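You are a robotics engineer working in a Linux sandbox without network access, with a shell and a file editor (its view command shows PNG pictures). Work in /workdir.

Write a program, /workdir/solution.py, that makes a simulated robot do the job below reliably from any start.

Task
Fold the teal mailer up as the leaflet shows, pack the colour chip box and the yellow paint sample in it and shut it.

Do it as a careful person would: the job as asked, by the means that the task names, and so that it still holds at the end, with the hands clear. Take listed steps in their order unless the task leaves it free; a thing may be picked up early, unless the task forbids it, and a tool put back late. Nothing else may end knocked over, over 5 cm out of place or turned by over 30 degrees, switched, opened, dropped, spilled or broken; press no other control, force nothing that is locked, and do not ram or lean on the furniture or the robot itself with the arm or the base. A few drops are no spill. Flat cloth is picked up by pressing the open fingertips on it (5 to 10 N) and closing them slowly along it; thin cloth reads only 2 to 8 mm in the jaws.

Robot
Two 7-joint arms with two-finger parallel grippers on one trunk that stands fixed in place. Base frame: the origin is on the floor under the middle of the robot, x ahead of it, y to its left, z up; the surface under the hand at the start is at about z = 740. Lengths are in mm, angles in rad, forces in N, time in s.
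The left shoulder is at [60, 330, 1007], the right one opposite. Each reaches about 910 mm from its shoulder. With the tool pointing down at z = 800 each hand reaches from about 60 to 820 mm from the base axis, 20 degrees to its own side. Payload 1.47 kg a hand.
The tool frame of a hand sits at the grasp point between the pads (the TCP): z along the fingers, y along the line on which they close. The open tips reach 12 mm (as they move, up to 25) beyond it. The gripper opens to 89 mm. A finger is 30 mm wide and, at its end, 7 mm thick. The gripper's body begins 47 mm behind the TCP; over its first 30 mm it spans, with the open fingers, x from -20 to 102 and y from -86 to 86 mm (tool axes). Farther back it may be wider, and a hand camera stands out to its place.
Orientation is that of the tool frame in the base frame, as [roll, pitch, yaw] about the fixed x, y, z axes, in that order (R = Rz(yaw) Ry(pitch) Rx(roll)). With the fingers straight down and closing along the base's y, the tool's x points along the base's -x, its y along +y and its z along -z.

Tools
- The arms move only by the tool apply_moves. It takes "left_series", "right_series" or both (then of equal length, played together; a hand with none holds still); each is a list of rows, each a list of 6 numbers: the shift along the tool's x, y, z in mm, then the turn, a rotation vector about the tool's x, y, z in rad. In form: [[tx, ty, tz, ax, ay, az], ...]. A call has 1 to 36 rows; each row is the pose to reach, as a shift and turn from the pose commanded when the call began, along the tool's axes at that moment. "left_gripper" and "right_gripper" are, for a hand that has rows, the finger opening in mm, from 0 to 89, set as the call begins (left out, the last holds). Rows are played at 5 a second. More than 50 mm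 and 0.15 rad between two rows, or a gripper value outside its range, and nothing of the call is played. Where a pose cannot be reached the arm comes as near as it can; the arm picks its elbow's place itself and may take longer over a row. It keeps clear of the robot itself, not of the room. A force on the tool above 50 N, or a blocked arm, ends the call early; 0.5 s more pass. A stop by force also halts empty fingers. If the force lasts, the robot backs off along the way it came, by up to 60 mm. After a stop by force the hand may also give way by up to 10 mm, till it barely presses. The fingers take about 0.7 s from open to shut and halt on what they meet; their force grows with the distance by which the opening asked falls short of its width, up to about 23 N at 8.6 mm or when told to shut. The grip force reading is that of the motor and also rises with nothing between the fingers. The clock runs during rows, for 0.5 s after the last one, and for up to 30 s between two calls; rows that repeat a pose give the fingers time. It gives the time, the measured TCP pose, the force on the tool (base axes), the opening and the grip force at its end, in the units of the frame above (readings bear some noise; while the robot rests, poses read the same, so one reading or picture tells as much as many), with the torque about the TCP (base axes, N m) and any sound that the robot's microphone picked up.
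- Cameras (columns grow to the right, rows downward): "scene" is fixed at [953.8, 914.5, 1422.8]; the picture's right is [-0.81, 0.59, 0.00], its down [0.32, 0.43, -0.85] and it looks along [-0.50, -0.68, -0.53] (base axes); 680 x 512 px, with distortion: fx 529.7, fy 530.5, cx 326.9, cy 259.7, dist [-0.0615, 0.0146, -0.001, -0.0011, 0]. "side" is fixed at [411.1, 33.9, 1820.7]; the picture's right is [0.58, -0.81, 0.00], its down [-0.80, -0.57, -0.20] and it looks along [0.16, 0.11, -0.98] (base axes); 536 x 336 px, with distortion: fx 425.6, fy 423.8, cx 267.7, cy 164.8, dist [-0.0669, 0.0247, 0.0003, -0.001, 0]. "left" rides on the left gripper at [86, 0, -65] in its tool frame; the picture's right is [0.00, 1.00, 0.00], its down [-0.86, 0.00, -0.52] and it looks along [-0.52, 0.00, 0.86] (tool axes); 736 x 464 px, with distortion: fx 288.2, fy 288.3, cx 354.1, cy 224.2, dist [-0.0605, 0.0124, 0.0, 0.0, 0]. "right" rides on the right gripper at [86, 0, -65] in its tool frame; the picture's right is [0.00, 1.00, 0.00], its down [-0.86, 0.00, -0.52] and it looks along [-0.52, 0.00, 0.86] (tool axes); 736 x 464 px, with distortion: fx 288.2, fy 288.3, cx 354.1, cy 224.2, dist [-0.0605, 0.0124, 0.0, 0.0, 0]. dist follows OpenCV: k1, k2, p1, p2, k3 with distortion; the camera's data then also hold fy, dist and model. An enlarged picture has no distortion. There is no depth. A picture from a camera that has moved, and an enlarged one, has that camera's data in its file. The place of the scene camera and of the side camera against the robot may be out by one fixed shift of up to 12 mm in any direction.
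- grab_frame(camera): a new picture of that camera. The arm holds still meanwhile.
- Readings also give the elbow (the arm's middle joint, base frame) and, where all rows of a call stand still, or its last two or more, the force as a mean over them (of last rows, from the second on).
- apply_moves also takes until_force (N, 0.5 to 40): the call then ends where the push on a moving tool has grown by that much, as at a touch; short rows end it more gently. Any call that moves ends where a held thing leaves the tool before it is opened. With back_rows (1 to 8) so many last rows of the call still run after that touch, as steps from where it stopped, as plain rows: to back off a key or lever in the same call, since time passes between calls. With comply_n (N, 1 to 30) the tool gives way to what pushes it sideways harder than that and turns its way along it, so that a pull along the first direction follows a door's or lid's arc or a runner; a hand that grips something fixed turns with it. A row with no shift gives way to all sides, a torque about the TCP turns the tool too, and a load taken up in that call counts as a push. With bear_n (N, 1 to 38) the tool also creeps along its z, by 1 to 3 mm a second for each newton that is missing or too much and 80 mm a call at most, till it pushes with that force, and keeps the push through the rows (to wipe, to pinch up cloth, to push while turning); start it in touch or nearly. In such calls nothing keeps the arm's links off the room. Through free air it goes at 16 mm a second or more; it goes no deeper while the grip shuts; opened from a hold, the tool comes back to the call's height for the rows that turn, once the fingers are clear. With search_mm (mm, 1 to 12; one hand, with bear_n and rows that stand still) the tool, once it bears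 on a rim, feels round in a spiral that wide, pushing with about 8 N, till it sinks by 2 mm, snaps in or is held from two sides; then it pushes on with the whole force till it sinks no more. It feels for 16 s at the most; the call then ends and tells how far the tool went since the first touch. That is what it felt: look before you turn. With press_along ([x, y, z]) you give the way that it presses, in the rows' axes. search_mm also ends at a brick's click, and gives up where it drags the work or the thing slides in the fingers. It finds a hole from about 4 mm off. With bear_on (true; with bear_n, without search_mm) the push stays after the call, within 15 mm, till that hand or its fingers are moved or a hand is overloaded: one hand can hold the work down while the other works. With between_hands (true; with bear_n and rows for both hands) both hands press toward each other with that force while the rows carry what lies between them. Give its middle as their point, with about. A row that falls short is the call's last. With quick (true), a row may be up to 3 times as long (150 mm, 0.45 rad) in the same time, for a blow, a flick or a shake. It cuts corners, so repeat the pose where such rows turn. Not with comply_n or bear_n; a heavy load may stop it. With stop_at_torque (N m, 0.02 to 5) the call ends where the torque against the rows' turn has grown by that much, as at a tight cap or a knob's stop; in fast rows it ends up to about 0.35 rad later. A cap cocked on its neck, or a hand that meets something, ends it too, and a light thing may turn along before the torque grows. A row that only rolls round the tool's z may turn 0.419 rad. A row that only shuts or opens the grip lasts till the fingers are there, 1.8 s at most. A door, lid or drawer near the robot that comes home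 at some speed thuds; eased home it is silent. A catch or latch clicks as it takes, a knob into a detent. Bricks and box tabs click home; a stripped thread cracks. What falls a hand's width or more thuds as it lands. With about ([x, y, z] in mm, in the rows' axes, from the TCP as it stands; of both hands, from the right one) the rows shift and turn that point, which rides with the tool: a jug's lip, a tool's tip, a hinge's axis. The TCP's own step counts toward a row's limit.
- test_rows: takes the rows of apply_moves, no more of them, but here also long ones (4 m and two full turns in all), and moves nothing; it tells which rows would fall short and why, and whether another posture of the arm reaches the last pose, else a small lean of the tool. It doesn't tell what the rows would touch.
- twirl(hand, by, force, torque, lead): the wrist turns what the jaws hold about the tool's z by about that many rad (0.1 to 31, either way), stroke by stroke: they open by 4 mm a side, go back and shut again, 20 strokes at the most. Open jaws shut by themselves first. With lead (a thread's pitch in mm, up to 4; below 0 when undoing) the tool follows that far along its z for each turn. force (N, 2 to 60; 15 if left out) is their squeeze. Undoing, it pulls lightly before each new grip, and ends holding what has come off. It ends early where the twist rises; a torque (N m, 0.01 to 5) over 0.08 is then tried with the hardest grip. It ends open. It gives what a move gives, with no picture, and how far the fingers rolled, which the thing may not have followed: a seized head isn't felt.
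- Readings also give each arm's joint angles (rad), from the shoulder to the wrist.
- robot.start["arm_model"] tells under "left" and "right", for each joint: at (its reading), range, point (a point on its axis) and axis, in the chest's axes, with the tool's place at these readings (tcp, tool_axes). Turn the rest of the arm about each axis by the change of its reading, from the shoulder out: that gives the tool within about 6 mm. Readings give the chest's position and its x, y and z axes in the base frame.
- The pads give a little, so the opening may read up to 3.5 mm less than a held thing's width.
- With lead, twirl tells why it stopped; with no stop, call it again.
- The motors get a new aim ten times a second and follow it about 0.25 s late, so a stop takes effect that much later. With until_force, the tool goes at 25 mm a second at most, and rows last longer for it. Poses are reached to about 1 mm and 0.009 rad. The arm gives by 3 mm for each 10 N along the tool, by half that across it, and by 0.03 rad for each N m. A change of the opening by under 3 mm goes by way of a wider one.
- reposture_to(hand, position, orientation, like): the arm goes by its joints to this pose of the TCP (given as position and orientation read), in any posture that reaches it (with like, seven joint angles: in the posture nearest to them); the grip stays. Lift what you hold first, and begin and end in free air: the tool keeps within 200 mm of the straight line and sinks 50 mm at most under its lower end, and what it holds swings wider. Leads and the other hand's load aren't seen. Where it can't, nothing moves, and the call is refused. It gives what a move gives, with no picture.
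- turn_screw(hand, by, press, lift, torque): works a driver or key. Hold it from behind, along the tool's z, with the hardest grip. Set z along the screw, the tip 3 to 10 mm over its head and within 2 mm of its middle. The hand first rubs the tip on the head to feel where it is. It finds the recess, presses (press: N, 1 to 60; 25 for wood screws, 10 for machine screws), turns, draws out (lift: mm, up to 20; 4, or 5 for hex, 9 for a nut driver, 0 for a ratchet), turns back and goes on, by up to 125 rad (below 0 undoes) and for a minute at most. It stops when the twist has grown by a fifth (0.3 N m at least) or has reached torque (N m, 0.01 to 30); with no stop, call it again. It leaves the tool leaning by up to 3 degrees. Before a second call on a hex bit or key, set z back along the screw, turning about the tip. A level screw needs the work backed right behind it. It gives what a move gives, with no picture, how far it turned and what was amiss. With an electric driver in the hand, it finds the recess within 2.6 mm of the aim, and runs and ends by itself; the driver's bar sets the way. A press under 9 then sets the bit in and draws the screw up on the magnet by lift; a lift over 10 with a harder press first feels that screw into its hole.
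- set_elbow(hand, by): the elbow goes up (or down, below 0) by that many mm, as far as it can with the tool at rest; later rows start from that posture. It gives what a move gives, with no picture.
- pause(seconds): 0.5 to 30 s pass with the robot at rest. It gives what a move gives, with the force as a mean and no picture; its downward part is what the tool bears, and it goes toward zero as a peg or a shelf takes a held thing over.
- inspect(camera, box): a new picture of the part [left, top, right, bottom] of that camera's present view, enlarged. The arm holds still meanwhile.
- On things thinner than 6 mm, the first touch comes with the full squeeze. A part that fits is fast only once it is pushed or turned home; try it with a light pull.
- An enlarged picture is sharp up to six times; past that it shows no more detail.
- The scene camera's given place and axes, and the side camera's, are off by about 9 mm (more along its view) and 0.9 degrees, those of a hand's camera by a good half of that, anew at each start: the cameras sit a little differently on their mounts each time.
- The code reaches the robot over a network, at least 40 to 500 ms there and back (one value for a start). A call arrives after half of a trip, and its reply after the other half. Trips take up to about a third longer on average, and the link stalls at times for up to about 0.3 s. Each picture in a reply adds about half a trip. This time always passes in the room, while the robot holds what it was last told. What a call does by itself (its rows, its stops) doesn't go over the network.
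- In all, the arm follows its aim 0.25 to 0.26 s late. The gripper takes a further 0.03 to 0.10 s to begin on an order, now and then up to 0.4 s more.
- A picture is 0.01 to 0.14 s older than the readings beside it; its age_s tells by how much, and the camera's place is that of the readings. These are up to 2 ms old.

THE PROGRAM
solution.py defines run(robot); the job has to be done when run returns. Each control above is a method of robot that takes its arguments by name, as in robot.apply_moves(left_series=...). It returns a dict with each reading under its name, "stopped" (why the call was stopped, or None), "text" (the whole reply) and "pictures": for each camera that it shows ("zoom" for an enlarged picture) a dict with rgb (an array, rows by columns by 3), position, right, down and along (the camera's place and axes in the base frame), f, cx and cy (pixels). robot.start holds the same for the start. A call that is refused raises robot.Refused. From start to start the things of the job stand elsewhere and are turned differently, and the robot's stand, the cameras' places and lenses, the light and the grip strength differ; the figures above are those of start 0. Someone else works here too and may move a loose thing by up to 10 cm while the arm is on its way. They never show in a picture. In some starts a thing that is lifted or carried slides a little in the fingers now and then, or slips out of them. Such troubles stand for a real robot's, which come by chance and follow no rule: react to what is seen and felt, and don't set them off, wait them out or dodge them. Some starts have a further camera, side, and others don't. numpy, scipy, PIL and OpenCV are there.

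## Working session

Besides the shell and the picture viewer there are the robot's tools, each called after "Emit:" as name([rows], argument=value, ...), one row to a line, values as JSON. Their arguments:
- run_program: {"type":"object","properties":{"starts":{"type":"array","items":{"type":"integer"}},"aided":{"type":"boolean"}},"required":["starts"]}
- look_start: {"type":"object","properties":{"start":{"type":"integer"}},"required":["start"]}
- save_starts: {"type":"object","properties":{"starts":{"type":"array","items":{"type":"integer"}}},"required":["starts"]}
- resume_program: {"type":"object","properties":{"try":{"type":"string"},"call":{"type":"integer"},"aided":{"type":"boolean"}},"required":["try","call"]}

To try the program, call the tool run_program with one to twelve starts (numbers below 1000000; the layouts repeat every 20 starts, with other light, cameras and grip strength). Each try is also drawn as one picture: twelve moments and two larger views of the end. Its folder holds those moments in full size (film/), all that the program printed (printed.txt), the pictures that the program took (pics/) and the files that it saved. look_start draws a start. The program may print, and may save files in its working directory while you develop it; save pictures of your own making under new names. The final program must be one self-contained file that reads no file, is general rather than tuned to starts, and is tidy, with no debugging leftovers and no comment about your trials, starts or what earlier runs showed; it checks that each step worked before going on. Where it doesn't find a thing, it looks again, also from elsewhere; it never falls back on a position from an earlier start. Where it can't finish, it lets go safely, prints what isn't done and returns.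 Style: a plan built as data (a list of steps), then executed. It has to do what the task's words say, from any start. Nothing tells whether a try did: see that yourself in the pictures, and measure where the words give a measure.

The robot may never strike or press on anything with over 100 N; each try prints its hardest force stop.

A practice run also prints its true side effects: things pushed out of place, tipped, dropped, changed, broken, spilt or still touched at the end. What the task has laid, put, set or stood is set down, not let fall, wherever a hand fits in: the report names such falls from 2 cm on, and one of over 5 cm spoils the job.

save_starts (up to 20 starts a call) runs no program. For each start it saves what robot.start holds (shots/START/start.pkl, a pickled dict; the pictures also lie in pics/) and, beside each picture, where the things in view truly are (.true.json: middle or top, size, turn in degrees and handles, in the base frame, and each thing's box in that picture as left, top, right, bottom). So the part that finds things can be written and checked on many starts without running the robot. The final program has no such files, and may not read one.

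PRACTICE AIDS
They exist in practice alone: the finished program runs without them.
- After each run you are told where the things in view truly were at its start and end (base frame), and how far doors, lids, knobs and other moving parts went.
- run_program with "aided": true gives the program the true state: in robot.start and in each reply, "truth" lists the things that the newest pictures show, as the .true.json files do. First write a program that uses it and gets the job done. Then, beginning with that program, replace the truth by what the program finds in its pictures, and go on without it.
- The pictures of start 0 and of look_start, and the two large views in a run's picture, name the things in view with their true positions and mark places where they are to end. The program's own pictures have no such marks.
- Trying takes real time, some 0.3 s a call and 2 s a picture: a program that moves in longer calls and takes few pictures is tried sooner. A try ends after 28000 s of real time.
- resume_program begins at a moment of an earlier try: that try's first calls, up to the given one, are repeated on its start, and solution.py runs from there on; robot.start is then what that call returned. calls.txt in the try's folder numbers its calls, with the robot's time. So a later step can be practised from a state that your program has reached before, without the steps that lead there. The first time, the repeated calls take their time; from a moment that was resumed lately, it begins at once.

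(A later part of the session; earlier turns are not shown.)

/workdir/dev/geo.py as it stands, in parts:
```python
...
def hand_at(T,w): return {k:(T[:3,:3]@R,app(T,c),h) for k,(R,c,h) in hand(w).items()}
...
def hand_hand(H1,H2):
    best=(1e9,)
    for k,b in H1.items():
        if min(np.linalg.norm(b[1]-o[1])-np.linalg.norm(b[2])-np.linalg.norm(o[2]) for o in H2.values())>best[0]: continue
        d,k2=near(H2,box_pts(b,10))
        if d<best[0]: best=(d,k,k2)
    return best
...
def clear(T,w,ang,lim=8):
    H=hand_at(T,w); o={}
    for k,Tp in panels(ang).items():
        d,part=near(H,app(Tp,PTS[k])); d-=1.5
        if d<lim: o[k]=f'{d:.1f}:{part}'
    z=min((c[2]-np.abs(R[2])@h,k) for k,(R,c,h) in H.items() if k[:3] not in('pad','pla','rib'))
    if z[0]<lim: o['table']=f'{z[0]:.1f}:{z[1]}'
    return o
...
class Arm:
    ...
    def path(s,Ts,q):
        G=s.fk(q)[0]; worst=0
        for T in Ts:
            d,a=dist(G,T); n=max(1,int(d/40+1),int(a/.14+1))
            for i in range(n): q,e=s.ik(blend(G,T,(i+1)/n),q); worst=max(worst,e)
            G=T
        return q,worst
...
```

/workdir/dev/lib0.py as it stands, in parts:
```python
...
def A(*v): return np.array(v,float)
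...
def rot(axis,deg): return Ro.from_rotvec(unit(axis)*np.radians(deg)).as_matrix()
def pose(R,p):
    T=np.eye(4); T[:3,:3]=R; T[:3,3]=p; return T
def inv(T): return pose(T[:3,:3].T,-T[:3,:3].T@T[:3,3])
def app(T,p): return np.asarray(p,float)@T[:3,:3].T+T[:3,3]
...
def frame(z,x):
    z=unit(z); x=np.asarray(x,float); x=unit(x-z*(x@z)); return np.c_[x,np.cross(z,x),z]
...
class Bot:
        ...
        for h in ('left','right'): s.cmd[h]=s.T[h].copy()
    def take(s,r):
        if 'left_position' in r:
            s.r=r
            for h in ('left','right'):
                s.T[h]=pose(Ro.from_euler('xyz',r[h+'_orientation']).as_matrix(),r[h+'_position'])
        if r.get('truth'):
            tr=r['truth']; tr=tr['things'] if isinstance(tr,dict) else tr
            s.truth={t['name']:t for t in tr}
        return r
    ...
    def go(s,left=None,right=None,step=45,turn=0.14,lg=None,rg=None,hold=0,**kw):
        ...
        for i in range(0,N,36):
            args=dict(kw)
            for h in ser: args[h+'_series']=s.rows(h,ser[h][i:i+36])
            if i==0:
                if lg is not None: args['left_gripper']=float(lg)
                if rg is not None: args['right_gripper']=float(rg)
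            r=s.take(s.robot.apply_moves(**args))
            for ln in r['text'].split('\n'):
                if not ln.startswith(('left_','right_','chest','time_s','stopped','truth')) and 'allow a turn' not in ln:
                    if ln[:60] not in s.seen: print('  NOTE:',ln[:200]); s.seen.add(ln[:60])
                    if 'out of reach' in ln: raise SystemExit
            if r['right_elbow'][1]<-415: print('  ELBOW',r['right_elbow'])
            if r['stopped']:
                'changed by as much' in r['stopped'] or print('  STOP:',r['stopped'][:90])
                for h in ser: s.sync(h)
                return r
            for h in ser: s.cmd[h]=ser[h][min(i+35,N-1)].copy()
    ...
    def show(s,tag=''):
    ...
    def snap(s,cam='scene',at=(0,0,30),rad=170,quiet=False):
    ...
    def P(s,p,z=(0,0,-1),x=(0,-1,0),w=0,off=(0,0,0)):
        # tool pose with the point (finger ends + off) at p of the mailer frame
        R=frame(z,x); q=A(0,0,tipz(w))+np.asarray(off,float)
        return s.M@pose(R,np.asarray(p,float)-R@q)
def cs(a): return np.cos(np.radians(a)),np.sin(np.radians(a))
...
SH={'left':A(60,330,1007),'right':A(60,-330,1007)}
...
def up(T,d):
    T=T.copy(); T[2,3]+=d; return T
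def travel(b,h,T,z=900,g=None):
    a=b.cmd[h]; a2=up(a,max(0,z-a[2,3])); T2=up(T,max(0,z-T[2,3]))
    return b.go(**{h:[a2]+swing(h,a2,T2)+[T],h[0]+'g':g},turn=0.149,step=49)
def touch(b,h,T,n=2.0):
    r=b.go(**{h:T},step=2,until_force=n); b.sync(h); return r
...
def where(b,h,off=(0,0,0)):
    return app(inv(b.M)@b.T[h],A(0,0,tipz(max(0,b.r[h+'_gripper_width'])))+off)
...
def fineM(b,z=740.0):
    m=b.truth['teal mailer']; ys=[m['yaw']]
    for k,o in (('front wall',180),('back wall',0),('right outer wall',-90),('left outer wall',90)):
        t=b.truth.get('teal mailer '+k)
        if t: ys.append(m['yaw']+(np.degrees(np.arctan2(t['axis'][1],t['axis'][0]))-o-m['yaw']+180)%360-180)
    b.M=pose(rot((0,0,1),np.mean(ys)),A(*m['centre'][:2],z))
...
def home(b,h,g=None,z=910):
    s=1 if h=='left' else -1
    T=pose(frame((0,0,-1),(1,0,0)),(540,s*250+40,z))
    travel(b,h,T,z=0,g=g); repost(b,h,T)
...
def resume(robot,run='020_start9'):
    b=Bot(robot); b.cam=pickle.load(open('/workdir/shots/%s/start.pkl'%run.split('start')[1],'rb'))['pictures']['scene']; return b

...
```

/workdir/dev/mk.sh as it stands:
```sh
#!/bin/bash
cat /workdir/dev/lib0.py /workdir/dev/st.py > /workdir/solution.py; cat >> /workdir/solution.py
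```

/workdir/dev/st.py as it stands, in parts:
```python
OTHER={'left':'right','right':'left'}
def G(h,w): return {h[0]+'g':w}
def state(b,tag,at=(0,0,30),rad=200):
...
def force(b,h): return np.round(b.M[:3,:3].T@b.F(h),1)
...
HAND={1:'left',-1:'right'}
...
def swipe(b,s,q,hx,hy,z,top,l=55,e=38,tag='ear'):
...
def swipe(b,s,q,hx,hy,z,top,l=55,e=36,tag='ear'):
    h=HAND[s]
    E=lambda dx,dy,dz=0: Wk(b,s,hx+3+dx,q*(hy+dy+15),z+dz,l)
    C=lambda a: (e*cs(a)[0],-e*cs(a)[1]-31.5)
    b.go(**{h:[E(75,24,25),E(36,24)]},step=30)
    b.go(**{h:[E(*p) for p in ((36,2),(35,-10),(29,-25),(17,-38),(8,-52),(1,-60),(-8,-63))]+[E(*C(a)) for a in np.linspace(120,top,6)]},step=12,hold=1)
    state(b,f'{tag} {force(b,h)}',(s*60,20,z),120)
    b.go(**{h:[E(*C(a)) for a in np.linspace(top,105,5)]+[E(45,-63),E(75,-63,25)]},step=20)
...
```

View /workdir/v/a.jpg

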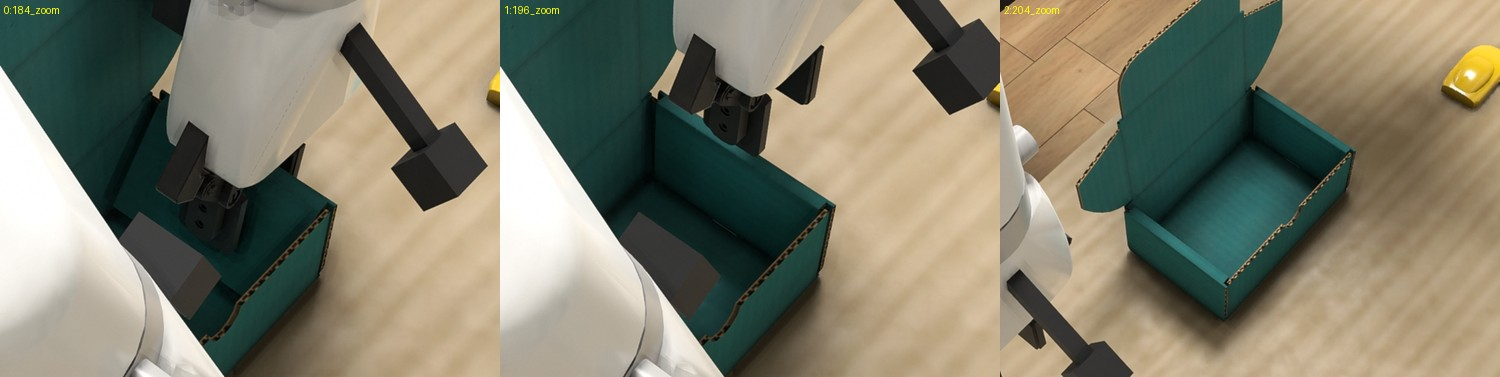

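```bash
cd /workdir
python3 - <<'EOF'
import re
s=open('/workdir/dev/lib0.py').read()
s=s.replace("""    def take(s,r):
""","""    def take(s,r):
        for ln in r.get('text','').split('\\n'):
            if 'heard' in ln: print('  HEARD',ln[:80])
""")
s=s.replace("'stopped','truth'))","'stopped','truth','heard'))")
open('/workdir/dev/lib0.py','w').write(s)
EOF
tail -2 runs/038_start9/calls.txt
cat > /tmp/t1.py <<'EOF'
import sys; sys.path.insert(0,'/workdir/dev')
from geo import *
tray={'front wall':90,'back wall':86,'front ear':89.5,'back ear':89.5,'outer wall':89.6,'wall top':80,'inner wall':99.5,'lid':4}
def Wk(s,x,y,z,l,w=0,off=(0,0,0)):
    c,sn=cs(l); return P((s*x,y,z),z=(-s*sn,0,-c),x=(0,-1,0),w=w,off=off)
print('pack')
for x,z,w in ((22,8,48),(22,8,53),(20,9,53),(18,9,53),(25,12,50)):
    print(x,z,w,clear(Wk(1,x,0,z,0,w),w,dict(tray,lid=0)))
def tuckT(lid,t,s,x=20,r=14,lean=35,cam=1,back=0):
    a=86+lid; u0=A(0,*cs(a)); H=A(0,51.5+58.5*cs(86)[0],1.5+58.5*cs(86)[1])+99*u0
    u=A(0,*cs(a+t)); z=-(u*cs(lean)[0]+A(s,0,0)*cs(lean)[1])
    return P(H+A(s*x,0,0)+r*u-back*z,z=z,x=(cam*s,0,0))
print('wing')
Th=tuckT(4,0,-1)
print(clear(Th,3,tray))
for z in (110,119):
  for a in (0,45,90,120,150,168):
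    e=36
    dx,dy={0:(36,2),45:(29,-25),90:(1,-60)}.get(a) or (e*cs(a)[0],-e*cs(a)[1]-31.5)
    T=Wk(1,74.7+dx,55.6+dy+15,z,55)
    print(z,a,clear(T,0,dict(tray,**{'right lid wing':a})),'%.0f'%hand_hand(hand_at(T,0),hand_at(Th,3))[0])
print('prefold')
an=dict(tray,**{'lid wing':92})
for lean,x,r in ((35,0,14),(35,-20,14),(45,0,20),(55,0,30),(25,10,14)):
  for lid,t in ((-16,105),(-36,105)):
    T=tuckT(lid,t,1,x,r,lean); print(lean,x,r,lid,t,clear(T,3,dict(an,lid=lid,**{'tuck flap':t})),app(T,(0,0,-270)))
EOF
python3 /tmp/t1.py
```

```text
160 335.1 s reposture_to
161 335.8 s inspect
pack
22 8 48 {'base': '5.0:pad+', 'lid': '1.5:black', 'right outer wall': '6.4:ok1-', 'right wall top': '1.2:fj-', 'right inner wall': '1.2:fj-'}
22 8 53 {'base': '5.0:pad+', 'lid': '1.4:black', 'right outer wall': '5.1:ok1-', 'right wall top': '-0.6:fj-', 'right inner wall': '-0.6:fj-'}
20 9 53 {'base': '6.0:pad+', 'lid': '1.6:black', 'right outer wall': '7.1:ok1-', 'right wall top': '1.5:fj-', 'right inner wall': '1.5:fj-'}
18 9 53 {'base': '6.0:pad+', 'lid': '1.6:black', 'right wall top': '2.9:fj-', 'right inner wall': '2.9:fj-'}
25 12 50 {'lid': '1.8:black', 'tuck flap': '7.7:black', 'right outer wall': '6.9:fj-', 'right wall top': '1.2:fj-', 'right inner wall': '1.2:fj-'}
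wing
{'lid': '3.9:pad+', 'tuck flap': '-0.0:pad+'}
110 0 {'right lid wing': '0.5:pad+'} 130
110 45 {'right lid wing': '1.7:plate+'} 124
110 90 {'right lid wing': '-0.1:plate+'} 104
110 120 {'right lid wing': '0.1:plate+'} 91
110 150 {'right lid wing': '0.1:plate+'} 75
110 168 {'lid': '7.5:pad+', 'tuck flap': '-0.0:body1', 'right lid wing': '0.1:plate+'} 68
119 0 {'right lid wing': '0.5:pad+'} 126
119 45 {'right lid wing': '1.7:plate+'} 120
119 90 {'right lid wing': '-0.2:plate+'} 100
119 120 {'right lid wing': '0.1:plate+'} 86
119 150 {'right lid wing': '0.1:plate+'} 72
119 168 {'lid': '7.5:pad+', 'tuck flap': '0.4:body1', 'right lid wing': '0.1:plate+'} 67
prefold
35 0 14 -16 105 {'lid': '2.2:pad+', 'tuck flap': '-0.0:pad-', 'right lid wing': '-1.5:body1'} [ 168.8 -164.6  175.1]
35 0 14 -36 105 {'lid': '2.2:pad+', 'tuck flap': '-0.0:pad+', 'right lid wing': '-1.5:body1'} [ 168.8 -111.9  243.5]
35 -20 14 -16 105 {'lid': '2.3:pad+', 'tuck flap': '-0.7:body1'} [ 148.8 -164.6  175.1]
35 -20 14 -36 105 {'lid': '2.3:pad+', 'tuck flap': '-0.7:body1'} [ 148.8 -111.9  243.5]
45 0 20 -16 105 {'lid': '6.2:pad+', 'tuck flap': '-0.0:pad-', 'right lid wing': '-11.3:body1'} [ 208.1 -137.8  172.8]
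45 0 20 -36 105 {'lid': '6.2:pad+', 'tuck flap': '-0.0:pad+', 'right lid wing': '-11.3:body1'} [208.1 -87.5 232.1]
55 0 30 -16 105 {'tuck flap': '-0.0:pad+', 'right lid wing': '-9.2:body1'} [ 241.  -108.6  170.2]
55 0 30 -36 105 {'tuck flap': '-0.0:pad+', 'right lid wing': '-9.2:body1'} [241.  -60.9 219.7]
25 10 14 -16 105 {'lid': '4.5:pad+', 'tuck flap': '-0.0:pad+', 'right lid wing': '2.8:body1'} [ 134.4 -190.2  177.4]
25 10 14 -36 105 {'lid': '4.5:pad+', 'tuck flap': '-0.0:pad+', 'right lid wing': '2.8:body1'} [ 134.4 -135.2  254.3]
```

```bash
cd /workdir; cat >> dev/st.py <<'EOF'
def seat(b,s):
    h=HAND[s]; D=lambda z: b.P((s*80,-8,z),z=(-s*0.2,0.2,-1),x=(0,-1,0))
    travel(b,h,D(75),g=0,z=0)
    for z in (62,58,54,50):
        b.go(**{h:D(z)},step=4,hold=1); state(b,f'seat {force(b,h)}',(s*60,0,40),120)
    b.go(**{h:D(100)}); state(b,'seated',(s*60,0,40),120)
def pack(b,s,name,gz,x,push=None):
    h=HAND[s]; t=b.truth[name]; wd=t['size'][1]; w=wd+25; cp,sp=cs(10)
    def Gr(p,yw,z): c,sn=cs(yw); return pose(frame((-c*sp,-sn*sp,-cp),(c,sn,0)),A(p[0],p[1],740+z)+24*A(c*sp,sn*sp,cp))
    d=A(*t['centre'])-SH[h]; yw=lambda t: t['yaw'] if np.dot(cs(t['yaw']),d[:2])>0 else t['yaw']+180
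    travel(b,h,Gr(t['centre'],yw(t),70),g=w,z=0); b.take(b.robot.grab_frame(camera=h)); t=b.truth[name]
    travel(b,h,Gr(t['centre'],yw(t),gz),z=830); b.go(**G(h,0),hold=4); print(name,b.r[h+'_gripper_width'])
    In=lambda x,z,w=wd: b.P((s*x,0,z),z=(0,sp,-cp),x=(0,-1,0),w=w)
    travel(b,h,In(x,gz+75),z=845); b.go(**{h:In(x,gz+9)}); touch(b,h,In(x,gz),2.5); print('down',where(b,h),force(b,h))
    b.go(**G(h,wd+7),hold=2); b.go(**{h:In(x,50)})
    if push:
        b.go(**{h:In(x-wd/2-14,45,0)},**G(h,0),hold=2); b.go(**{h:[In(x-wd/2-14,9,0),In(push-wd/2-7,9,0),In(push-wd/2-12,9,0)]},step=10)
    b.go(**{h:In(10,85)}); b.snap(quiet=True); t=b.truth.get(name); print(name,t and (app(inv(b.M),t['centre']),t['yaw']))
    home(b,h)
BW=86
def tuckT(b,lid,t,s,x=20,r=14,lean=35,back=0,down=0):
    a=BW+lid; u0=A(0,*cs(a)); H=A(0,51.5+58.5*cs(BW)[0],1.5+58.5*cs(BW)[1])+(99-down)*u0
    u=A(0,*cs(a+t)); z=-(u*cs(lean)[0]+A(s,0,0)*cs(lean)[1])
    return b.P(H+A(s*x,0,0)+r*u-back*z,z=z,x=(s,0,0))
def hold_tuck(b,s,**k):
    h=HAND[s]; T=lambda lid=4,**q: tuckT(b,lid,0,s,**k,**q)
    travel(b,h,T(0,back=70),g=60,z=1000); b.go(**{h:T(0)},step=20); b.go(**G(h,0),hold=4); b.go(**{h:T(4,down=2)}); b.show('tuck')
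def wing(b,s,top=168):
    swipe(b,s,1,71.7,55.6,112,top,l=62,tag='wing'); state(b,'wing',(0,30,110),170)
EOF
bash dev/mk.sh <<'EOF'
def run(robot):
    b=resume(robot); b.M=pose(rot((0,0,1),90),A(540,41,740)); b.take(robot.grab_frame(camera='scene')); print(list(b.truth)); fineM(b)
    seat(b,1); home(b,'left'); b.take(robot.grab_frame(camera='scene'))
    pack(b,1,'yellow paint sample',5.5,20,40); b.take(robot.grab_frame(camera='scene'))
    pack(b,-1,'colour chip box',8,22); b.snap(quiet=True); fineM(b); print(b.M[:3,3])
    hold_tuck(b,-1,lean=25); travel(b,'left',Wk(b,1,160,95,140,62),g=0,z=0); wing(b,1)
    b.go(rg=40,hold=2); b.go(right=tuckT(b,4,0,-1,lean=25,back=70)); travel(b,'right',Wk(b,-1,160,95,140,62),g=0,z=0) if 0 else None
    b.go(right=[Wk(b,-1,170,60,230,35),Wk(b,-1,170,95,140,62)],rg=0) if 0 else None
    home(b,'right'); hold_tuck(b,1,lean=22,x=15); travel(b,'right',Wk(b,-1,160,95,140,62),g=0,z=0); wing(b,-1)
EOF
```

```text
(no output)
```

Emit:
resume_program(try="038_start9", call=161, aided=true)

```text
start 9: the program ran to its end; ended at 472 s after 69 calls; force stops 0; side effects: sample box flap is still touched; picture: runs/039_start9/film.png
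truly, at the start (base frame, mm): teal mailer middle [504.0, 56.0, 741.0], turned -100.0 degrees; colour chip box middle [534.0, -185.0, 748.0], turned -107.0 degrees; teal mailer inside top [508.0, 55.0, 743.0], turned -100.0 degrees; yellow paint sample middle [611.0, 310.0, 750.0], turned 91.0 degrees; teal mailer left inner wall middle [536.0, 231.0, 741.0], turned to -0.0 degrees (shut 90.0, open 0.0); teal mailer left wall top middle [531.0, 199.0, 741.0], turned to -0.0 degrees (shut 90.0, open 0.0); teal mailer left front ear middle [445.0, 171.0, 741.0], turned to -0.0 degrees (shut 90.0, open 0.0); teal mailer right inner wall middle [472.0, -119.0, 741.0], turned to -0.0 degrees (shut 90.0, open 0.0); teal mailer left outer wall middle [525.0, 167.0, 741.0], turned to -0.0 degrees (shut 90.0, open 0.0); teal mailer right wall top middle [478.0, -87.0, 741.0], turned to -0.0 degrees (shut 90.0, open 0.0); teal mailer right outer wall middle [484.0, -55.0, 741.0], turned to -0.0 degrees (shut 90.0, open 0.0); teal mailer right front ear middle [407.0, -30.0, 741.0], turned to -0.0 degrees (shut 90.0, open 0.0); teal mailer right back ear middle [564.0, -59.0, 741.0], turned to 0.0 degrees (shut 90.0, open 0.0); teal mailer left back ear middle [601.0, 142.0, 741.0], turned to 0.0 degrees (shut 90.0, open 0.0); teal mailer front wall middle [425.0, 71.0, 741.0], turned to 0.0 degrees (shut 90.0, open 0.0); teal mailer right lid wing middle [645.0, -65.0, 741.0], turned to 0.0 degrees (shut 90.0, open 0.0)
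truly, at the end (base frame, mm): teal mailer middle [545.0, 42.0, 741.0], turned 90.0 degrees; colour chip box middle [545.0, 18.0, 751.0], turned 180.0 degrees; teal mailer inside top [541.0, 42.0, 743.0], turned 90.0 degrees; yellow paint sample middle [547.0, 80.0, 753.0], turned 179.0 degrees; teal mailer tuck flap middle [485.0, 43.0, 926.0], turned to 2.7 degrees (shut 90.0, open 0.0); teal mailer lid middle [488.0, 42.0, 850.0], turned to 0.1 degrees (shut 90.0, open 0.0); teal mailer right lid wing middle [510.0, 112.0, 852.0], turned to 94.9 degrees (shut 90.0, open 0.0); teal mailer left lid wing middle [509.0, -28.0, 852.0], turned to 94.4 degrees (shut 90.0, open 0.0); teal mailer left wall top middle [544.0, -38.0, 801.0], turned to 80.8 degrees (shut 90.0, open 0.0); teal mailer left outer wall middle [544.0, -42.0, 771.0], turned to 89.6 degrees (shut 90.0, open 0.0); teal mailer left back ear middle [514.0, -38.0, 771.0], turned to 89.4 degrees (shut 90.0, open 0.0); teal mailer left inner wall middle [544.0, -34.0, 773.0], turned to 98.4 degrees (shut 90.0, open 0.0); teal mailer left front ear middle [573.0, -38.0, 770.0], turned to 89.4 degrees (shut 90.0, open 0.0); teal mailer right wall top middle [546.0, 122.0, 800.0], turned to 94.1 degrees (shut 90.0, open 0.0); teal mailer back wall middle [492.0, 42.0, 771.0], turned to 87.0 degrees (shut 90.0, open 0.0); teal mailer right back ear middle [515.0, 122.0, 771.0], turned to 89.4 degrees (shut 90.0, open 0.0)
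truly, parts that move: teal mailer left inner wall turns from 90 (shut) to 0 (open) degrees: -0 at the start, -0 to 98.5 on the way, 98.4 at the end; teal mailer left wall top turns from 90 (shut) to 0 (open) degrees: -0 at the start, -0 to 80.8 on the way, 80.8 at the end; teal mailer left front ear turns from 90 (shut) to 0 (open) degrees: -0 at the start, -0 to 89.4 on the way, 89.4 at the end; teal mailer right inner wall turns from 90 (shut) to 0 (open) degrees: -0 at the start, -0 to 107.2 on the way, 85.2 at the end; teal mailer left outer wall turns from 90 (shut) to 0 (open) degrees: -0 at the start, -0 to 89.6 on the way, 89.6 at the end; teal mailer right wall top turns from 90 (shut) to 0 (open) degrees: -0 at the start, -0 to 96.9 on the way, 94.1 at the end; teal mailer right outer wall turns from 90 (shut) to 0 (open) degrees: -0 at the start, -0 to 90.4 on the way, 89.5 at the end; teal mailer right front ear turns from 90 (shut) to 0 (open) degrees: -0 at the start, -0 to 90 on the way, 89.4 at the end
['teal mailer', 'colour chip box', 'teal mailer inside', 'yellow paint sample', 'teal mailer right lid wing', 'teal mailer left lid wing', 'teal mailer right wall top', 'teal mailer left wall top', 'teal mailer right outer wall', 'teal mailer left outer wall', 'teal mailer right inner wall', 'teal mailer right back ear', 'teal mailer right front ear', 'teal mailer left inner wall', 'teal mailer left back ear', 'teal mailer left front ear']
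  HEARD heard: click
seat [0.3 0.6 4.7]  BW=86 FW=90 -h3=98 -h2=81 +be=89 +fe=90 +h3=99 +h1=90 +h2=80 @[0. 0. 1.] y90 t0
seat [ 0.3  5.1 11.3]  BW=86 FW=90 -h3=98 -h2=81 +be=90 +fe=90 +h3=97 +h1=90 +h2=82 @[0. 0. 2.] y89 t0
seat [ 1.4  6.7 16.7]  BW=86 FW=90 -h3=98 -h2=81 +be=90 +fe=90 +h3=88 +h1=90 +h2=91 @[ 0. -1.  2.] y89 t0
seat [ 1.2  6.1 21.7]  BW=86 FW=90 -h3=98 -h2=81 +be=90 +fe=90 +h3=85 +h1=90 +h2=94 @[ 0. -2.  2.] y89 t0
seated  BW=86 FW=90 -h2=81 +be=89 +fe=89 +h3=85 +h1=90 +h2=94 @[2. 0. 1.] y89 t0
yellow paint sample 39.4
down [19.9 -0.9  7.9] [0.5 0.5 0.6]
yellow paint sample (array([40. , -2.7, 13. ]), 178.0)
colour chip box 44.7
down [-21.8   0.6  12.1] [-0.4 -0.2  0.1]
colour chip box (array([-22. ,  -0.1,  11. ]), 180.0)
[540.  43. 740.]
[tuck] t=421.3 | L tip[246.9   3.1 145.8] e[ 0.2 -0.1  0.2] F[-0.5 -0.1  0.1] w0.0 | R tip[-19.5  55.1 173.5] e[ 0.4 -0.3  2.9] F[0.2 0.4 3.7] w2.7
wing [ 1.6 -1.2  0. ]  BW=87 FW=90 -h2=81 +be=89 +fe=89 +h3=85 +wing=170 +h1=90 +h2=94 @[-1.9 -4.   1. ] y89 t0
wing  BW=87 -be=89 -h3=98 -h2=81 +be=89 +h3=85 +wing=95 +h1=90 +h2=94 @[-1.9 -4.   1. ] y89 t0
[tuck] t=457.0 | L tip[ 15.4  55.  172.9] e[ 0.5 -0.6  2.3] F[-0.6  0.5  3.3] w2.7 | R tip[-252.5   -3.5  146.3] e[-0.1 -0.1  0. ] F[ 1.3 -0.7  0.4] w39.8
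wing [-0.5 -1.5 -0.8]  BW=87 FW=90 -fe=89 -h3=98 -wing=172 -h1=90 -h2=81 +be=89 +wing=95 +h2=94 @[-0.9 -5.   2. ] y90 t0
wing  BW=87 -be=89 -fe=89 -h3=98 -wing=94 -h1=90 -h2=81 +be=89 +wing=95 +h2=94 @[-0.9 -5.   1. ] y90 t0
```

```bash
cd /workdir; tail -1 runs/039_start9/calls.txt; cat >> dev/st.py <<'EOF'
def hold_rim(b,s):
    h=HAND[s]; R=lambda z: Wk(b,s,56,-54,z,55)
    b.go(**{h:[Wk(b,s,160,-54,110,55),R(80),R(70)]},**G(h,0)); touch(b,h,R(55),3); print('rim',where(b,h)); b.go(**{h:up(b.cmd[h],-4)},step=2,hold=1); print(force(b,h))
def prefold(b,s,top=105,**k):
    h=HAND[s]
    b.go(**{h:[tuckT(b,4-29*u,top*u,s,**k) for u in np.linspace(0,1,12)]},hold=1); state(b,f'prefold {force(b,h)}',(0,30,110),170)
    b.go(**{h:[tuckT(b,-25+29*u,top-(top-58)*u,s,**k) for u in np.linspace(0,1,7)]},hold=1); b.go(**G(h,22),hold=2)
    b.go(**{h:tuckT(b,4,58,s,back=60,**k)}); state(b,'released',(0,30,110),170)
def close_lid(b,s):
    h=HAND[s]; o=OTHER[h]; at=(0,0,70)
    def L(f,r=80,n=1.5):
        c,sn=cs(f); return Wk(b,s,15,55.6-r*c+n*sn+15,60+r*sn+n*c+5,45)
    Pl=lambda y: Wk(b,-s,22,y-15,69.5,55)
    travel(b,h,up(L(105),90),z=0,g=0); b.go(**{h:L(105)})
    b.go(**{h:[L(f) for f in range(100,39,-6)]}); state(b,f'f40 {force(b,h)}',at,170)
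    b.go(**{o:[up(b.cmd[o],10),Wk(b,-s,75,-115,80,55),Pl(-100)]}); state(b,f'free {force(b,h)}',at,170)
    b.go(**{h:[L(32),L(24)]}); state(b,f'f24 {force(b,h)}',at,170)
    for y,f in ((-80,24),(-71,28),(-60,33),(-48,36),(-42,36)):
        b.go(**{h:L(f),o:Pl(y)},step=6,hold=1); state(b,f'y{y} {force(b,h)} {force(b,o)}',at,170)
    b.go(**{h:[L(30),L(25),L(20)]},step=6,hold=1); state(b,f'f20 {force(b,h)} {force(b,o)}',at,170)
    b.go(**{o:[Pl(-70),Wk(b,-s,120,-90,120,55)]}); state(b,f'in {force(b,h)}',at,170)
    b.go(**{h:[L(f,85) for f in (15,10,5,0,-3,-6)]},step=6,hold=1); state(b,f'shut {force(b,h)}',at,170)
    b.go(**{h:up(b.cmd[h],60)},step=15); state(b,'end',at,170)
EOF
bash dev/mk.sh <<'EOF'
def run(robot):
    b=resume(robot); b.M=pose(rot((0,0,1),90),A(540,43,740))
    hold_rim(b,-1); prefold(b,1,lean=22,x=15); close_lid(b,1)
    home(b,'left'); home(b,'right'); robot.pause(seconds=20); state(b,'later',(0,0,50),170)
EOF
```

```text
230 471.2 s inspect
```

Emit:
resume_program(try="039_start9", call=230, aided=true)

```text
start 9: the program ran to its end; ended at 484 s after 8 calls; force stops 0; side effects: sample box flap is still touched; sample box front is still touched; picture: runs/040_start9/film.png
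truly, at the start (base frame, mm): teal mailer middle [504.0, 56.0, 741.0], turned -100.0 degrees; colour chip box middle [534.0, -185.0, 748.0], turned -107.0 degrees; teal mailer inside top [508.0, 55.0, 743.0], turned -100.0 degrees; yellow paint sample middle [611.0, 310.0, 750.0], turned 91.0 degrees; teal mailer left inner wall middle [536.0, 231.0, 741.0], turned to -0.0 degrees (shut 90.0, open 0.0); teal mailer left wall top middle [531.0, 199.0, 741.0], turned to -0.0 degrees (shut 90.0, open 0.0); teal mailer left front ear middle [445.0, 171.0, 741.0], turned to -0.0 degrees (shut 90.0, open 0.0); teal mailer right inner wall middle [472.0, -119.0, 741.0], turned to -0.0 degrees (shut 90.0, open 0.0); teal mailer left outer wall middle [525.0, 167.0, 741.0], turned to -0.0 degrees (shut 90.0, open 0.0); teal mailer right wall top middle [478.0, -87.0, 741.0], turned to -0.0 degrees (shut 90.0, open 0.0); teal mailer right outer wall middle [484.0, -55.0, 741.0], turned to -0.0 degrees (shut 90.0, open 0.0); teal mailer right front ear middle [407.0, -30.0, 741.0], turned to -0.0 degrees (shut 90.0, open 0.0); teal mailer right back ear middle [564.0, -59.0, 741.0], turned to 0.0 degrees (shut 90.0, open 0.0); teal mailer left back ear middle [601.0, 142.0, 741.0], turned to 0.0 degrees (shut 90.0, open 0.0); teal mailer front wall middle [425.0, 71.0, 741.0], turned to 0.0 degrees (shut 90.0, open 0.0); teal mailer right lid wing middle [645.0, -65.0, 741.0], turned to 0.0 degrees (shut 90.0, open 0.0)
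truly, at the end (base frame, mm): teal mailer middle [540.0, 41.0, 742.0], turned 91.0 degrees; colour chip box middle [541.0, 17.0, 751.0], turned -179.0 degrees; teal mailer inside top [536.0, 41.0, 743.0], turned 91.0 degrees; yellow paint sample middle [542.0, 79.0, 753.0], turned 180.0 degrees; teal mailer left front ear middle [571.0, -39.0, 770.0], turned to 89.4 degrees (shut 90.0, open 0.0); teal mailer left wall top middle [541.0, -39.0, 801.0], turned to 80.8 degrees (shut 90.0, open 0.0); teal mailer tuck flap middle [497.0, 41.0, 915.0], turned to 57.4 degrees (shut 90.0, open 0.0); teal mailer left inner wall middle [541.0, -35.0, 773.0], turned to 98.4 degrees (shut 90.0, open 0.0); teal mailer left outer wall middle [541.0, -42.0, 771.0], turned to 89.6 degrees (shut 90.0, open 0.0); teal mailer front wall middle [592.0, 42.0, 771.0], turned to 87.8 degrees (shut 90.0, open 0.0); teal mailer left lid wing middle [502.0, -30.0, 852.0], turned to 93.4 degrees (shut 90.0, open 0.0); teal mailer left back ear middle [509.0, -39.0, 771.0], turned to 89.4 degrees (shut 90.0, open 0.0); teal mailer right lid wing middle [501.0, 112.0, 852.0], turned to 93.0 degrees (shut 90.0, open 0.0); teal mailer lid middle [480.0, 41.0, 850.0], turned to -0.3 degrees (shut 90.0, open 0.0); teal mailer back wall middle [486.0, 41.0, 771.0], turned to 85.8 degrees (shut 90.0, open 0.0); teal mailer right wall top middle [539.0, 122.0, 800.0], turned to 92.1 degrees (shut 90.0, open 0.0)
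truly, parts that move: teal mailer left inner wall turns from 90 (shut) to 0 (open) degrees: -0 at the start, -0 to 98.5 on the way, 98.4 at the end; teal mailer left wall top turns from 90 (shut) to 0 (open) degrees: -0 at the start, -0 to 80.8 on the way, 80.8 at the end; teal mailer left front ear turns from 90 (shut) to 0 (open) degrees: -0 at the start, -0 to 89.4 on the way, 89.4 at the end; teal mailer right inner wall turns from 90 (shut) to 0 (open) degrees: -0 at the start, -0 to 100 on the way, 85.2 at the end; teal mailer left outer wall turns from 90 (shut) to 0 (open) degrees: -0 at the start, -0 to 89.6 on the way, 89.6 at the end; teal mailer right wall top turns from 90 (shut) to 0 (open) degrees: -0 at the start, -0 to 94.1 on the way, 92.1 at the end; teal mailer right outer wall turns from 90 (shut) to 0 (open) degrees: -0 at the start, -0 to 90.4 on the way, 89.5 at the end; teal mailer right front ear turns from 90 (shut) to 0 (open) degrees: -0 at the start, -0 to 89.4 on the way, 89.4 at the end
rim [-55.7 -54.4  66.5]
[-0.1  2.   6.6]
prefold [ 2.6 -0.6  6.2]  BW=84 FW=88 -be=89 -h3=98 -wing=93 -h1=90 -h2=81 lid=-21 +be=89 +wing=93 +h2=92 tuck=103 @[-1.  0.  1.] y90 t0
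  NOTE: left hand out of reach, approached as far as the arm can: row 2 (row 2: the arm is stretched; short by 21.0 mm and 0.0 rad)
```

```bash
cd /workdir; cat >> dev/st.py <<'EOF'
def prefold(b,s,top=105,**k):
    h=HAND[s]
    b.go(**{h:[tuckT(b,4-42*u,top*u,s,**k) for u in np.linspace(0,1,12)]},hold=1); state(b,f'prefold {force(b,h)}',(0,30,110),170)
    b.go(**{h:[tuckT(b,-38+38*u*u,top-(top-52)*u,s,**k) for u in np.linspace(0,1,7)]},hold=1); b.go(**G(h,22),hold=2)
    b.go(**{h:tuckT(b,0,52,s,back=50,**k)}); state(b,'released',(0,30,110),170)
EOF
bash dev/mk.sh <<'EOF'
def run(robot):
    b=resume(robot); b.M=pose(rot((0,0,1),90),A(540,43,740))
    hold_rim(b,-1); prefold(b,1,lean=22,x=15); close_lid(b,1)
    home(b,'left'); home(b,'right'); robot.pause(seconds=20); state(b,'later',(0,0,50),170)
EOF
```

```text
(no output)
```

Emit:
resume_program(try="039_start9", call=230, aided=true)

```text
start 9: the program ran to its end; ended at 555 s after 41 calls; force stops 0; side effects: none; picture: runs/041_start9/film.png
truly, at the start (base frame, mm): teal mailer middle [504.0, 56.0, 741.0], turned -100.0 degrees; colour chip box middle [534.0, -185.0, 748.0], turned -107.0 degrees; teal mailer inside top [508.0, 55.0, 743.0], turned -100.0 degrees; yellow paint sample middle [611.0, 310.0, 750.0], turned 91.0 degrees; teal mailer left inner wall middle [536.0, 231.0, 741.0], turned to -0.0 degrees (shut 90.0, open 0.0); teal mailer left wall top middle [531.0, 199.0, 741.0], turned to -0.0 degrees (shut 90.0, open 0.0); teal mailer left front ear middle [445.0, 171.0, 741.0], turned to -0.0 degrees (shut 90.0, open 0.0); teal mailer right inner wall middle [472.0, -119.0, 741.0], turned to -0.0 degrees (shut 90.0, open 0.0); teal mailer left outer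 wall middle [525.0, 167.0, 741.0], turned to -0.0 degrees (shut 90.0, open 0.0); teal mailer right wall top middle [478.0, -87.0, 741.0], turned to -0.0 degrees (shut 90.0, open 0.0); teal mailer right outer wall middle [484.0, -55.0, 741.0], turned to -0.0 degrees (shut 90.0, open 0.0); teal mailer right front ear middle [407.0, -30.0, 741.0], turned to -0.0 degrees (shut 90.0, open 0.0); teal mailer right back ear middle [564.0, -59.0, 741.0], turned to 0.0 degrees (shut 90.0, open 0.0); teal mailer left back ear middle [601.0, 142.0, 741.0], turned to 0.0 degrees (shut 90.0, open 0.0); teal mailer front wall middle [425.0, 71.0, 741.0], turned to 0.0 degrees (shut 90.0, open 0.0); teal mailer right lid wing middle [645.0, -65.0, 741.0], turned to 0.0 degrees (shut 90.0, open 0.0)
truly, at the end (base frame, mm): teal mailer middle [537.0, 76.0, 741.0], turned 53.0 degrees; colour chip box middle [524.0, 55.0, 751.0], turned 145.0 degrees; yellow paint sample middle [566.0, 114.0, 753.0], turned 146.0 degrees; teal mailer right lid wing middle [582.0, 131.0, 815.0], turned to 91.8 degrees (shut 90.0, open 0.0); teal mailer right wall top middle [586.0, 139.0, 800.0], turned to 91.4 degrees (shut 90.0, open 0.0); teal mailer right back ear middle [563.0, 157.0, 769.0], turned to 89.5 degrees (shut 90.0, open 0.0); teal mailer right outer wall middle [588.0, 142.0, 771.0], turned to 89.5 degrees (shut 90.0, open 0.0); teal mailer right inner wall middle [584.0, 136.0, 772.0], turned to 87.9 degrees (shut 90.0, open 0.0); teal mailer lid middle [528.0, 82.0, 832.0], turned to 50.0 degrees (shut 90.0, open 0.0); teal mailer right front ear middle [610.0, 121.0, 771.0], turned to 89.4 degrees (shut 90.0, open 0.0); teal mailer back wall middle [497.0, 107.0, 771.0], turned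 to 91.3 degrees (shut 90.0, open 0.0); teal mailer left front ear middle [512.0, -6.0, 771.0], turned to 89.4 degrees (shut 90.0, open 0.0); teal mailer left lid wing middle [496.0, 18.0, 815.0], turned to 93.3 degrees (shut 90.0, open 0.0); teal mailer left wall top middle [488.0, 12.0, 801.0], turned to 81.2 degrees (shut 90.0, open 0.0); teal mailer tuck flap middle [579.0, 44.0, 869.0], turned to 24.6 degrees (shut 90.0, open 0.0); teal mailer left outer wall middle [486.0, 9.0, 771.0], turned to 89.6 degrees (shut 90.0, open 0.0)
truly, parts that move: teal mailer left inner wall turns from 90 (shut) to 0 (open) degrees: -0 at the start, -0 to 98.4 on the way, 98 at the end; teal mailer left wall top turns from 90 (shut) to 0 (open) degrees: -0 at the start, -0 to 81.2 on the way, 81.2 at the end; teal mailer left front ear turns from 90 (shut) to 0 (open) degrees: -0 at the start, -0 to 89.4 on the way, 89.4 at the end; teal mailer right inner wall turns from 90 (shut) to 0 (open) degrees: -0 at the start, -0 to 87.9 on the way, 87.9 at the end; teal mailer left outer wall turns from 90 (shut) to 0 (open) degrees: -0 at the start, -0 to 89.6 on the way, 89.6 at the end; teal mailer right wall top turns from 90 (shut) to 0 (open) degrees: -0 at the start, -0 to 94.1 on the way, 91.4 at the end; teal mailer right outer wall turns from 90 (shut) to 0 (open) degrees: -0 at the start, -0 to 89.5 on the way, 89.5 at the end; teal mailer right front ear turns from 90 (shut) to 0 (open) degrees: -0 at the start, -0 to 89.4 on the way, 89.4 at the end
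rim [-56.1 -53.6  66.4]
[-0.1  1.9  6.6]
prefold [1.3 0.2 5.8]  BW=84 FW=88 -be=89 -fe=89 -h3=98 -wing=93 -h1=90 -h2=81 lid=-34 +wing=93 +h2=92 tuck=104 @[-2.  0.  1.] y91 t0
released  BW=87 FW=88 -be=89 -fe=89 -h3=98 -wing=93 -h1=90 -h2=81 lid=-11 +wing=93 +h2=92 tuck=55 @[-2. -1.  2.] y90 t0
f40 [0.6 1.3 2.1]  FW=88 -be=90 -fe=89 -h3=98 -wing=93 -h1=90 -h2=81 lid=43 +h3=88 +wing=93 +h2=91 tuck=55 @[-2. -2.  2.] y89 t0
free [0.  0.  2.4]  BW=91 FW=88 -fe=89 -wing=93 -h2=81 lid=42 +be=90 +h3=88 +wing=93 +h1=90 +h2=91 tuck=55 @[-2. -5.  1.] y88 t0
f24 [-0.3 -0.4  1.2]  BW=91 FW=88 -fe=89 -wing=93 -h2=81 lid=58 +be=90 +h3=88 +wing=93 +h1=90 +h2=91 tuck=55 @[-2. -8.  1.] y88 t0
y-80 [0.1 3.1 3.9] [-1.7 -3.2 -1.5]  BW=91 FW=88 -fe=89 -wing=93 -h2=81 lid=58 +be=90 +h3=88 +wing=93 +h1=90 +h2=91 tuck=57 @[ 0. -4.  1.] y84 t0
y-71 [-0.5  2.   2.9] [-1.8 -1.5 -0.6]  BW=91 FW=88 -fe=89 -wing=93 -h2=81 lid=55 +be=90 +h3=88 +wing=93 +h1=90 +h2=91 tuck=61 @[ 5. -1.  1.] y78 t0
y-60 [-0.5 -0.4  0.3] [-0.7 -1.5  0.6]  BW=91 FW=88 -fe=89 -h3=98 -wing=93 -h2=81 lid=51 +h3=88 +wing=93 +h1=90 +h2=91 tuck=62 @[9. 1. 1.] y74 t0
y-48 [0.6 2.4 1.2] [-1.3 -1.9 -0.9]  BW=91 FW=88 -fe=89 -h3=98 -wing=93 -h1=90 -h2=81 lid=50 +h3=88 +wing=93 +h2=91 tuck=67 @[13.  5.  1.] y68 t0
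y-42 [1.6 1.5 1.4] [-2.8 -1.7  0.1]  BW=91 FW=88 -fe=89 -h3=98 -wing=93 -h1=90 -h2=81 lid=50 +h3=88 +wing=93 +h2=91 tuck=66 @[17.  6.  1.] y64 t0
f20 [3.5 3.5 3.3] [-4.2 -3.  -0.4]  BW=91 FW=88 -fe=89 -h3=98 -wing=93 -h2=81 lid=67 +h3=88 +wing=93 +h1=90 +h2=91 tuck=16 @[34.  7.  1.] y52 t0
in [ 1.  -0.1  1.7]  BW=91 FW=88 -h3=98 -wing=93 -h2=81 lid=68 +fe=89 +h3=88 +wing=93 +h1=90 +h2=91 tuck=36 @[33.  6.  1.] y52 t0
shut [ 2.4  6.8 18.2]  BW=91 FW=87 -wing=93 -h2=81 lid=88 +be=90 +fe=89 +h3=88 +wing=92 +h1=90 +h2=91 tuck=5 @[33.  3.  1.] y53 t0
end  BW=91 FW=87 -wing=93 -h2=81 lid=57 +be=90 +fe=89 +h3=88 +wing=92 +h1=90 +h2=91 tuck=25 @[33.  3.  1.] y53 t0
later  BW=91 -fe=89 -wing=93 -h2=81 lid=50 +be=90 +fe=89 +h3=88 +wing=92 +h1=90 +h2=91 tuck=25 @[33.  3.  1.] y53 t0
```

```bash
cd /workdir; grep -n "" runs/041_start9/calls.txt | sed -n 231,245p; cat >> dev/st.py <<'EOF'
def lidpt(f,r): c,sn=cs(f); return A(54.5-r*c+1.5*sn,60+r*sn+1.5*c)
def tuckpt(f,t,d): c,sn=cs(f); c2,s2=cs(f-t); return A(54.5-99*c-d*c2+1.5*s2,60+99*sn+d*s2+1.5*c2)
def fingerB(b,s,p,lean,w):
    c,sn=cs(lean); return b.P((0,p[0],p[1]),z=(0,-sn,-c),x=(s,0,0),w=w,off=(0,-s*w/2,0))
def former(b,s,f,t,d,w):
    a=tuckpt(f,t,d); rs=np.arange(20,98,0.25); r=rs[np.argmin([abs(np.linalg.norm(lidpt(f,r)-a)-w) for r in rs])]; p=lidpt(f,r)
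    return fingerB(b,s,p,np.degrees(np.arctan2(a[1]-p[1],p[0]-a[0])),w)
def close_lid(b,s):
    h=HAND[s]; o=OTHER[h]; at=(0,0,70); w=48
    Bk=lambda y,z=42,x=0: b.P((x,y,z),z=(0,-0.85,-0.53),x=(-s,0,0),off=(0,-s*5,0))
    T=fingerB(b,s,lidpt(118,88),30,72)
    travel(b,h,up(T,75),z=0,g=72); b.go(**{h:T}); state(b,'start',at,170)
    b.go(**{h:[fingerB(b,s,lidpt(f,88),30,72) for f in range(112,57,-6)]}); state(b,f'f58 {force(b,h)}',at,170)
    b.go(**{h:[fingerB(b,s,lidpt(56,82),28,w)]},**G(h,w),hold=1)
    b.go(**{h:[former(b,s,54,56,34,w),former(b,s,48,62,34,w)]},step=6); state(b,f'f48 {force(b,h)}',at,170)
    b.go(**{o:[up(b.cmd[o],10),Wk(b,-s,150,-54,100,55),Wk(b,-s,170,60,100,55)]}); travel(b,o,Bk(120,60,-s*100),z=0); b.go(**{o:[Bk(85),Bk(56)]},step=15); state(b,f'stop {force(b,h)} {force(b,o)}',at,170)
    for f,t in ((42,75),(38,92),(36,110),(30,108),(24,104)):
        b.go(**{h:former(b,s,f,t,34,w)},step=4,hold=1); state(b,f'{f},{t} {force(b,h)} {force(b,o)}',at,170)
    p=lidpt(24,56); b.go(**{h:[fingerB(b,s,p,-12,64)]},**G(h,64),hold=1); state(b,f'open {force(b,h)} {force(b,o)}',at,170)
    b.go(**{h:[fingerB(b,s,lidpt(22,70),5,64),fingerB(b,s,lidpt(20,85),15,64)],o:[Bk(70),Bk(100,70,-s*40)]},step=15)
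    b.go(**{h:[fingerB(b,s,lidpt(f,88),15,64) for f in (15,10,5,0,-3,-5)]},step=6,hold=1); state(b,f'shut {force(b,h)}',at,170)
    b.go(**{h:up(b.cmd[h],60)},step=15); state(b,'end',at,170)
EOF
cat > /tmp/t2.py <<'EOF'
import sys; sys.path.insert(0,'/workdir/dev')
from geo import *
exec(open('/workdir/dev/st.py').read())
class B:
    M=np.eye(4)
    def P(s,*a,**k): return P(*a,**k)
b=B()
tray={'front wall':90,'back wall':87,'front ear':89.5,'back ear':89.5,'outer wall':89.6,'wall top':90,'inner wall':90,'lid wing':92}
Bk=b.P((0,56,42),z=(0,-0.85,-0.53),x=(-1,0,0),off=(0,-5,0))
for f in (104,90,76,58):
    T=fingerB(b,1,lidpt(f,88),30,72); print(f,clear(T,72,dict(tray,lid=93-f,**{'tuck flap':55})))
for f,t in ((54,56),(48,62),(42,75),(38,92),(36,110),(30,108),(24,104)):
    an=dict(tray,lid=93-f,**{'tuck flap':t}); T=former(b,1,f,t,34,48); print(f,t,np.degrees(np.arcsin(-T[1,2])).round(),clear(T,48,an),clear(Bk,0,an),hand_hand(hand_at(T,48),hand_at(Bk,0)))
EOF
python3 /tmp/t2.py
```

```text
231:231 469.6 s apply_moves
232:232 471.5 s apply_moves
233:233 473.1 s apply_moves
234:234 476.7 s apply_moves
235:235 477.2 s inspect
236:236 480.1 s apply_moves
237:237 481.9 s apply_moves
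238:238 483.5 s apply_moves
239:239 484.0 s inspect
240:240 489.7 s apply_moves
241:241 491.1 s apply_moves
242:242 494.4 s apply_moves
243:243 494.9 s inspect
244:244 497.2 s apply_moves
245:245 497.7 s inspect
104 {'lid': '0.3:pad-', 'tuck flap': '2.9:pad-'}
90 {'lid': '0.3:pad-', 'tuck flap': '5.2:pad-'}
76 {'lid': '0.3:pad-', 'tuck flap': '7.1:pad-'}
58 {'lid': '0.3:pad-'}
54 56 17.0 {'lid': '0.0:pad-', 'tuck flap': '0.5:pad+'} {'back wall': '1.2:plate-', 'lid': '6.5:rib-'} (np.float64(61.13198458133559), 'ok1-', 'body1')
48 62 8.0 {'lid': '0.6:pad-', 'tuck flap': '0.4:pad+'} {'back wall': '1.2:plate-', 'lid': '6.5:rib-'} (np.float64(67.85953540581909), 'rib-', 'ok1-')
42 75 -3.0 {'lid': '0.1:pad-', 'tuck flap': '0.3:pad+'} {'back wall': '1.2:plate-', 'lid': '6.5:rib-'} (np.float64(70.9704467083746), 'rib-', 'ok1-')
38 92 -10.0 {'lid': '0.4:pad-', 'tuck flap': '0.3:pad+'} {'back wall': '1.2:plate-', 'lid': '6.5:rib-'} (np.float64(68.44492299591576), 'rib-', 'ok1-')
36 110 -9.0 {'lid': '0.2:pad-', 'tuck flap': '0.3:pad+'} {'back wall': '1.2:plate-', 'lid': '6.5:rib-'} (np.float64(59.22518210555324), 'plate-', 'rib-')
30 108 -16.0 {'lid': '0.2:pad-', 'tuck flap': '0.3:pad+'} {'back wall': '1.2:plate-', 'lid': '6.5:rib-'} (np.float64(60.53286848227062), 'plate-', 'rib-')
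24 104 -23.0 {'front wall': '5.0:plate+', 'lid': '0.2:pad-', 'tuck flap': '0.3:pad+'} {'back wall': '1.2:plate-', 'lid': '6.5:rib-'} (np.float64(63.286771245928456), 'plate-', 'rib-')
```

```bash
cd /workdir; sed -i 's/\[Bk(85),Bk(56)\]/[Bk(85),Bk(54.5)]/' dev/st.py; bash dev/mk.sh <<'EOF'
def run(robot):
    b=resume(robot); b.M=pose(rot((0,0,1),90),A(540,43,740))
    close_lid(b,1)
    home(b,'left'); home(b,'right'); robot.pause(seconds=20); state(b,'later',(0,0,50),170)
EOF
```

```text
(no output)
```

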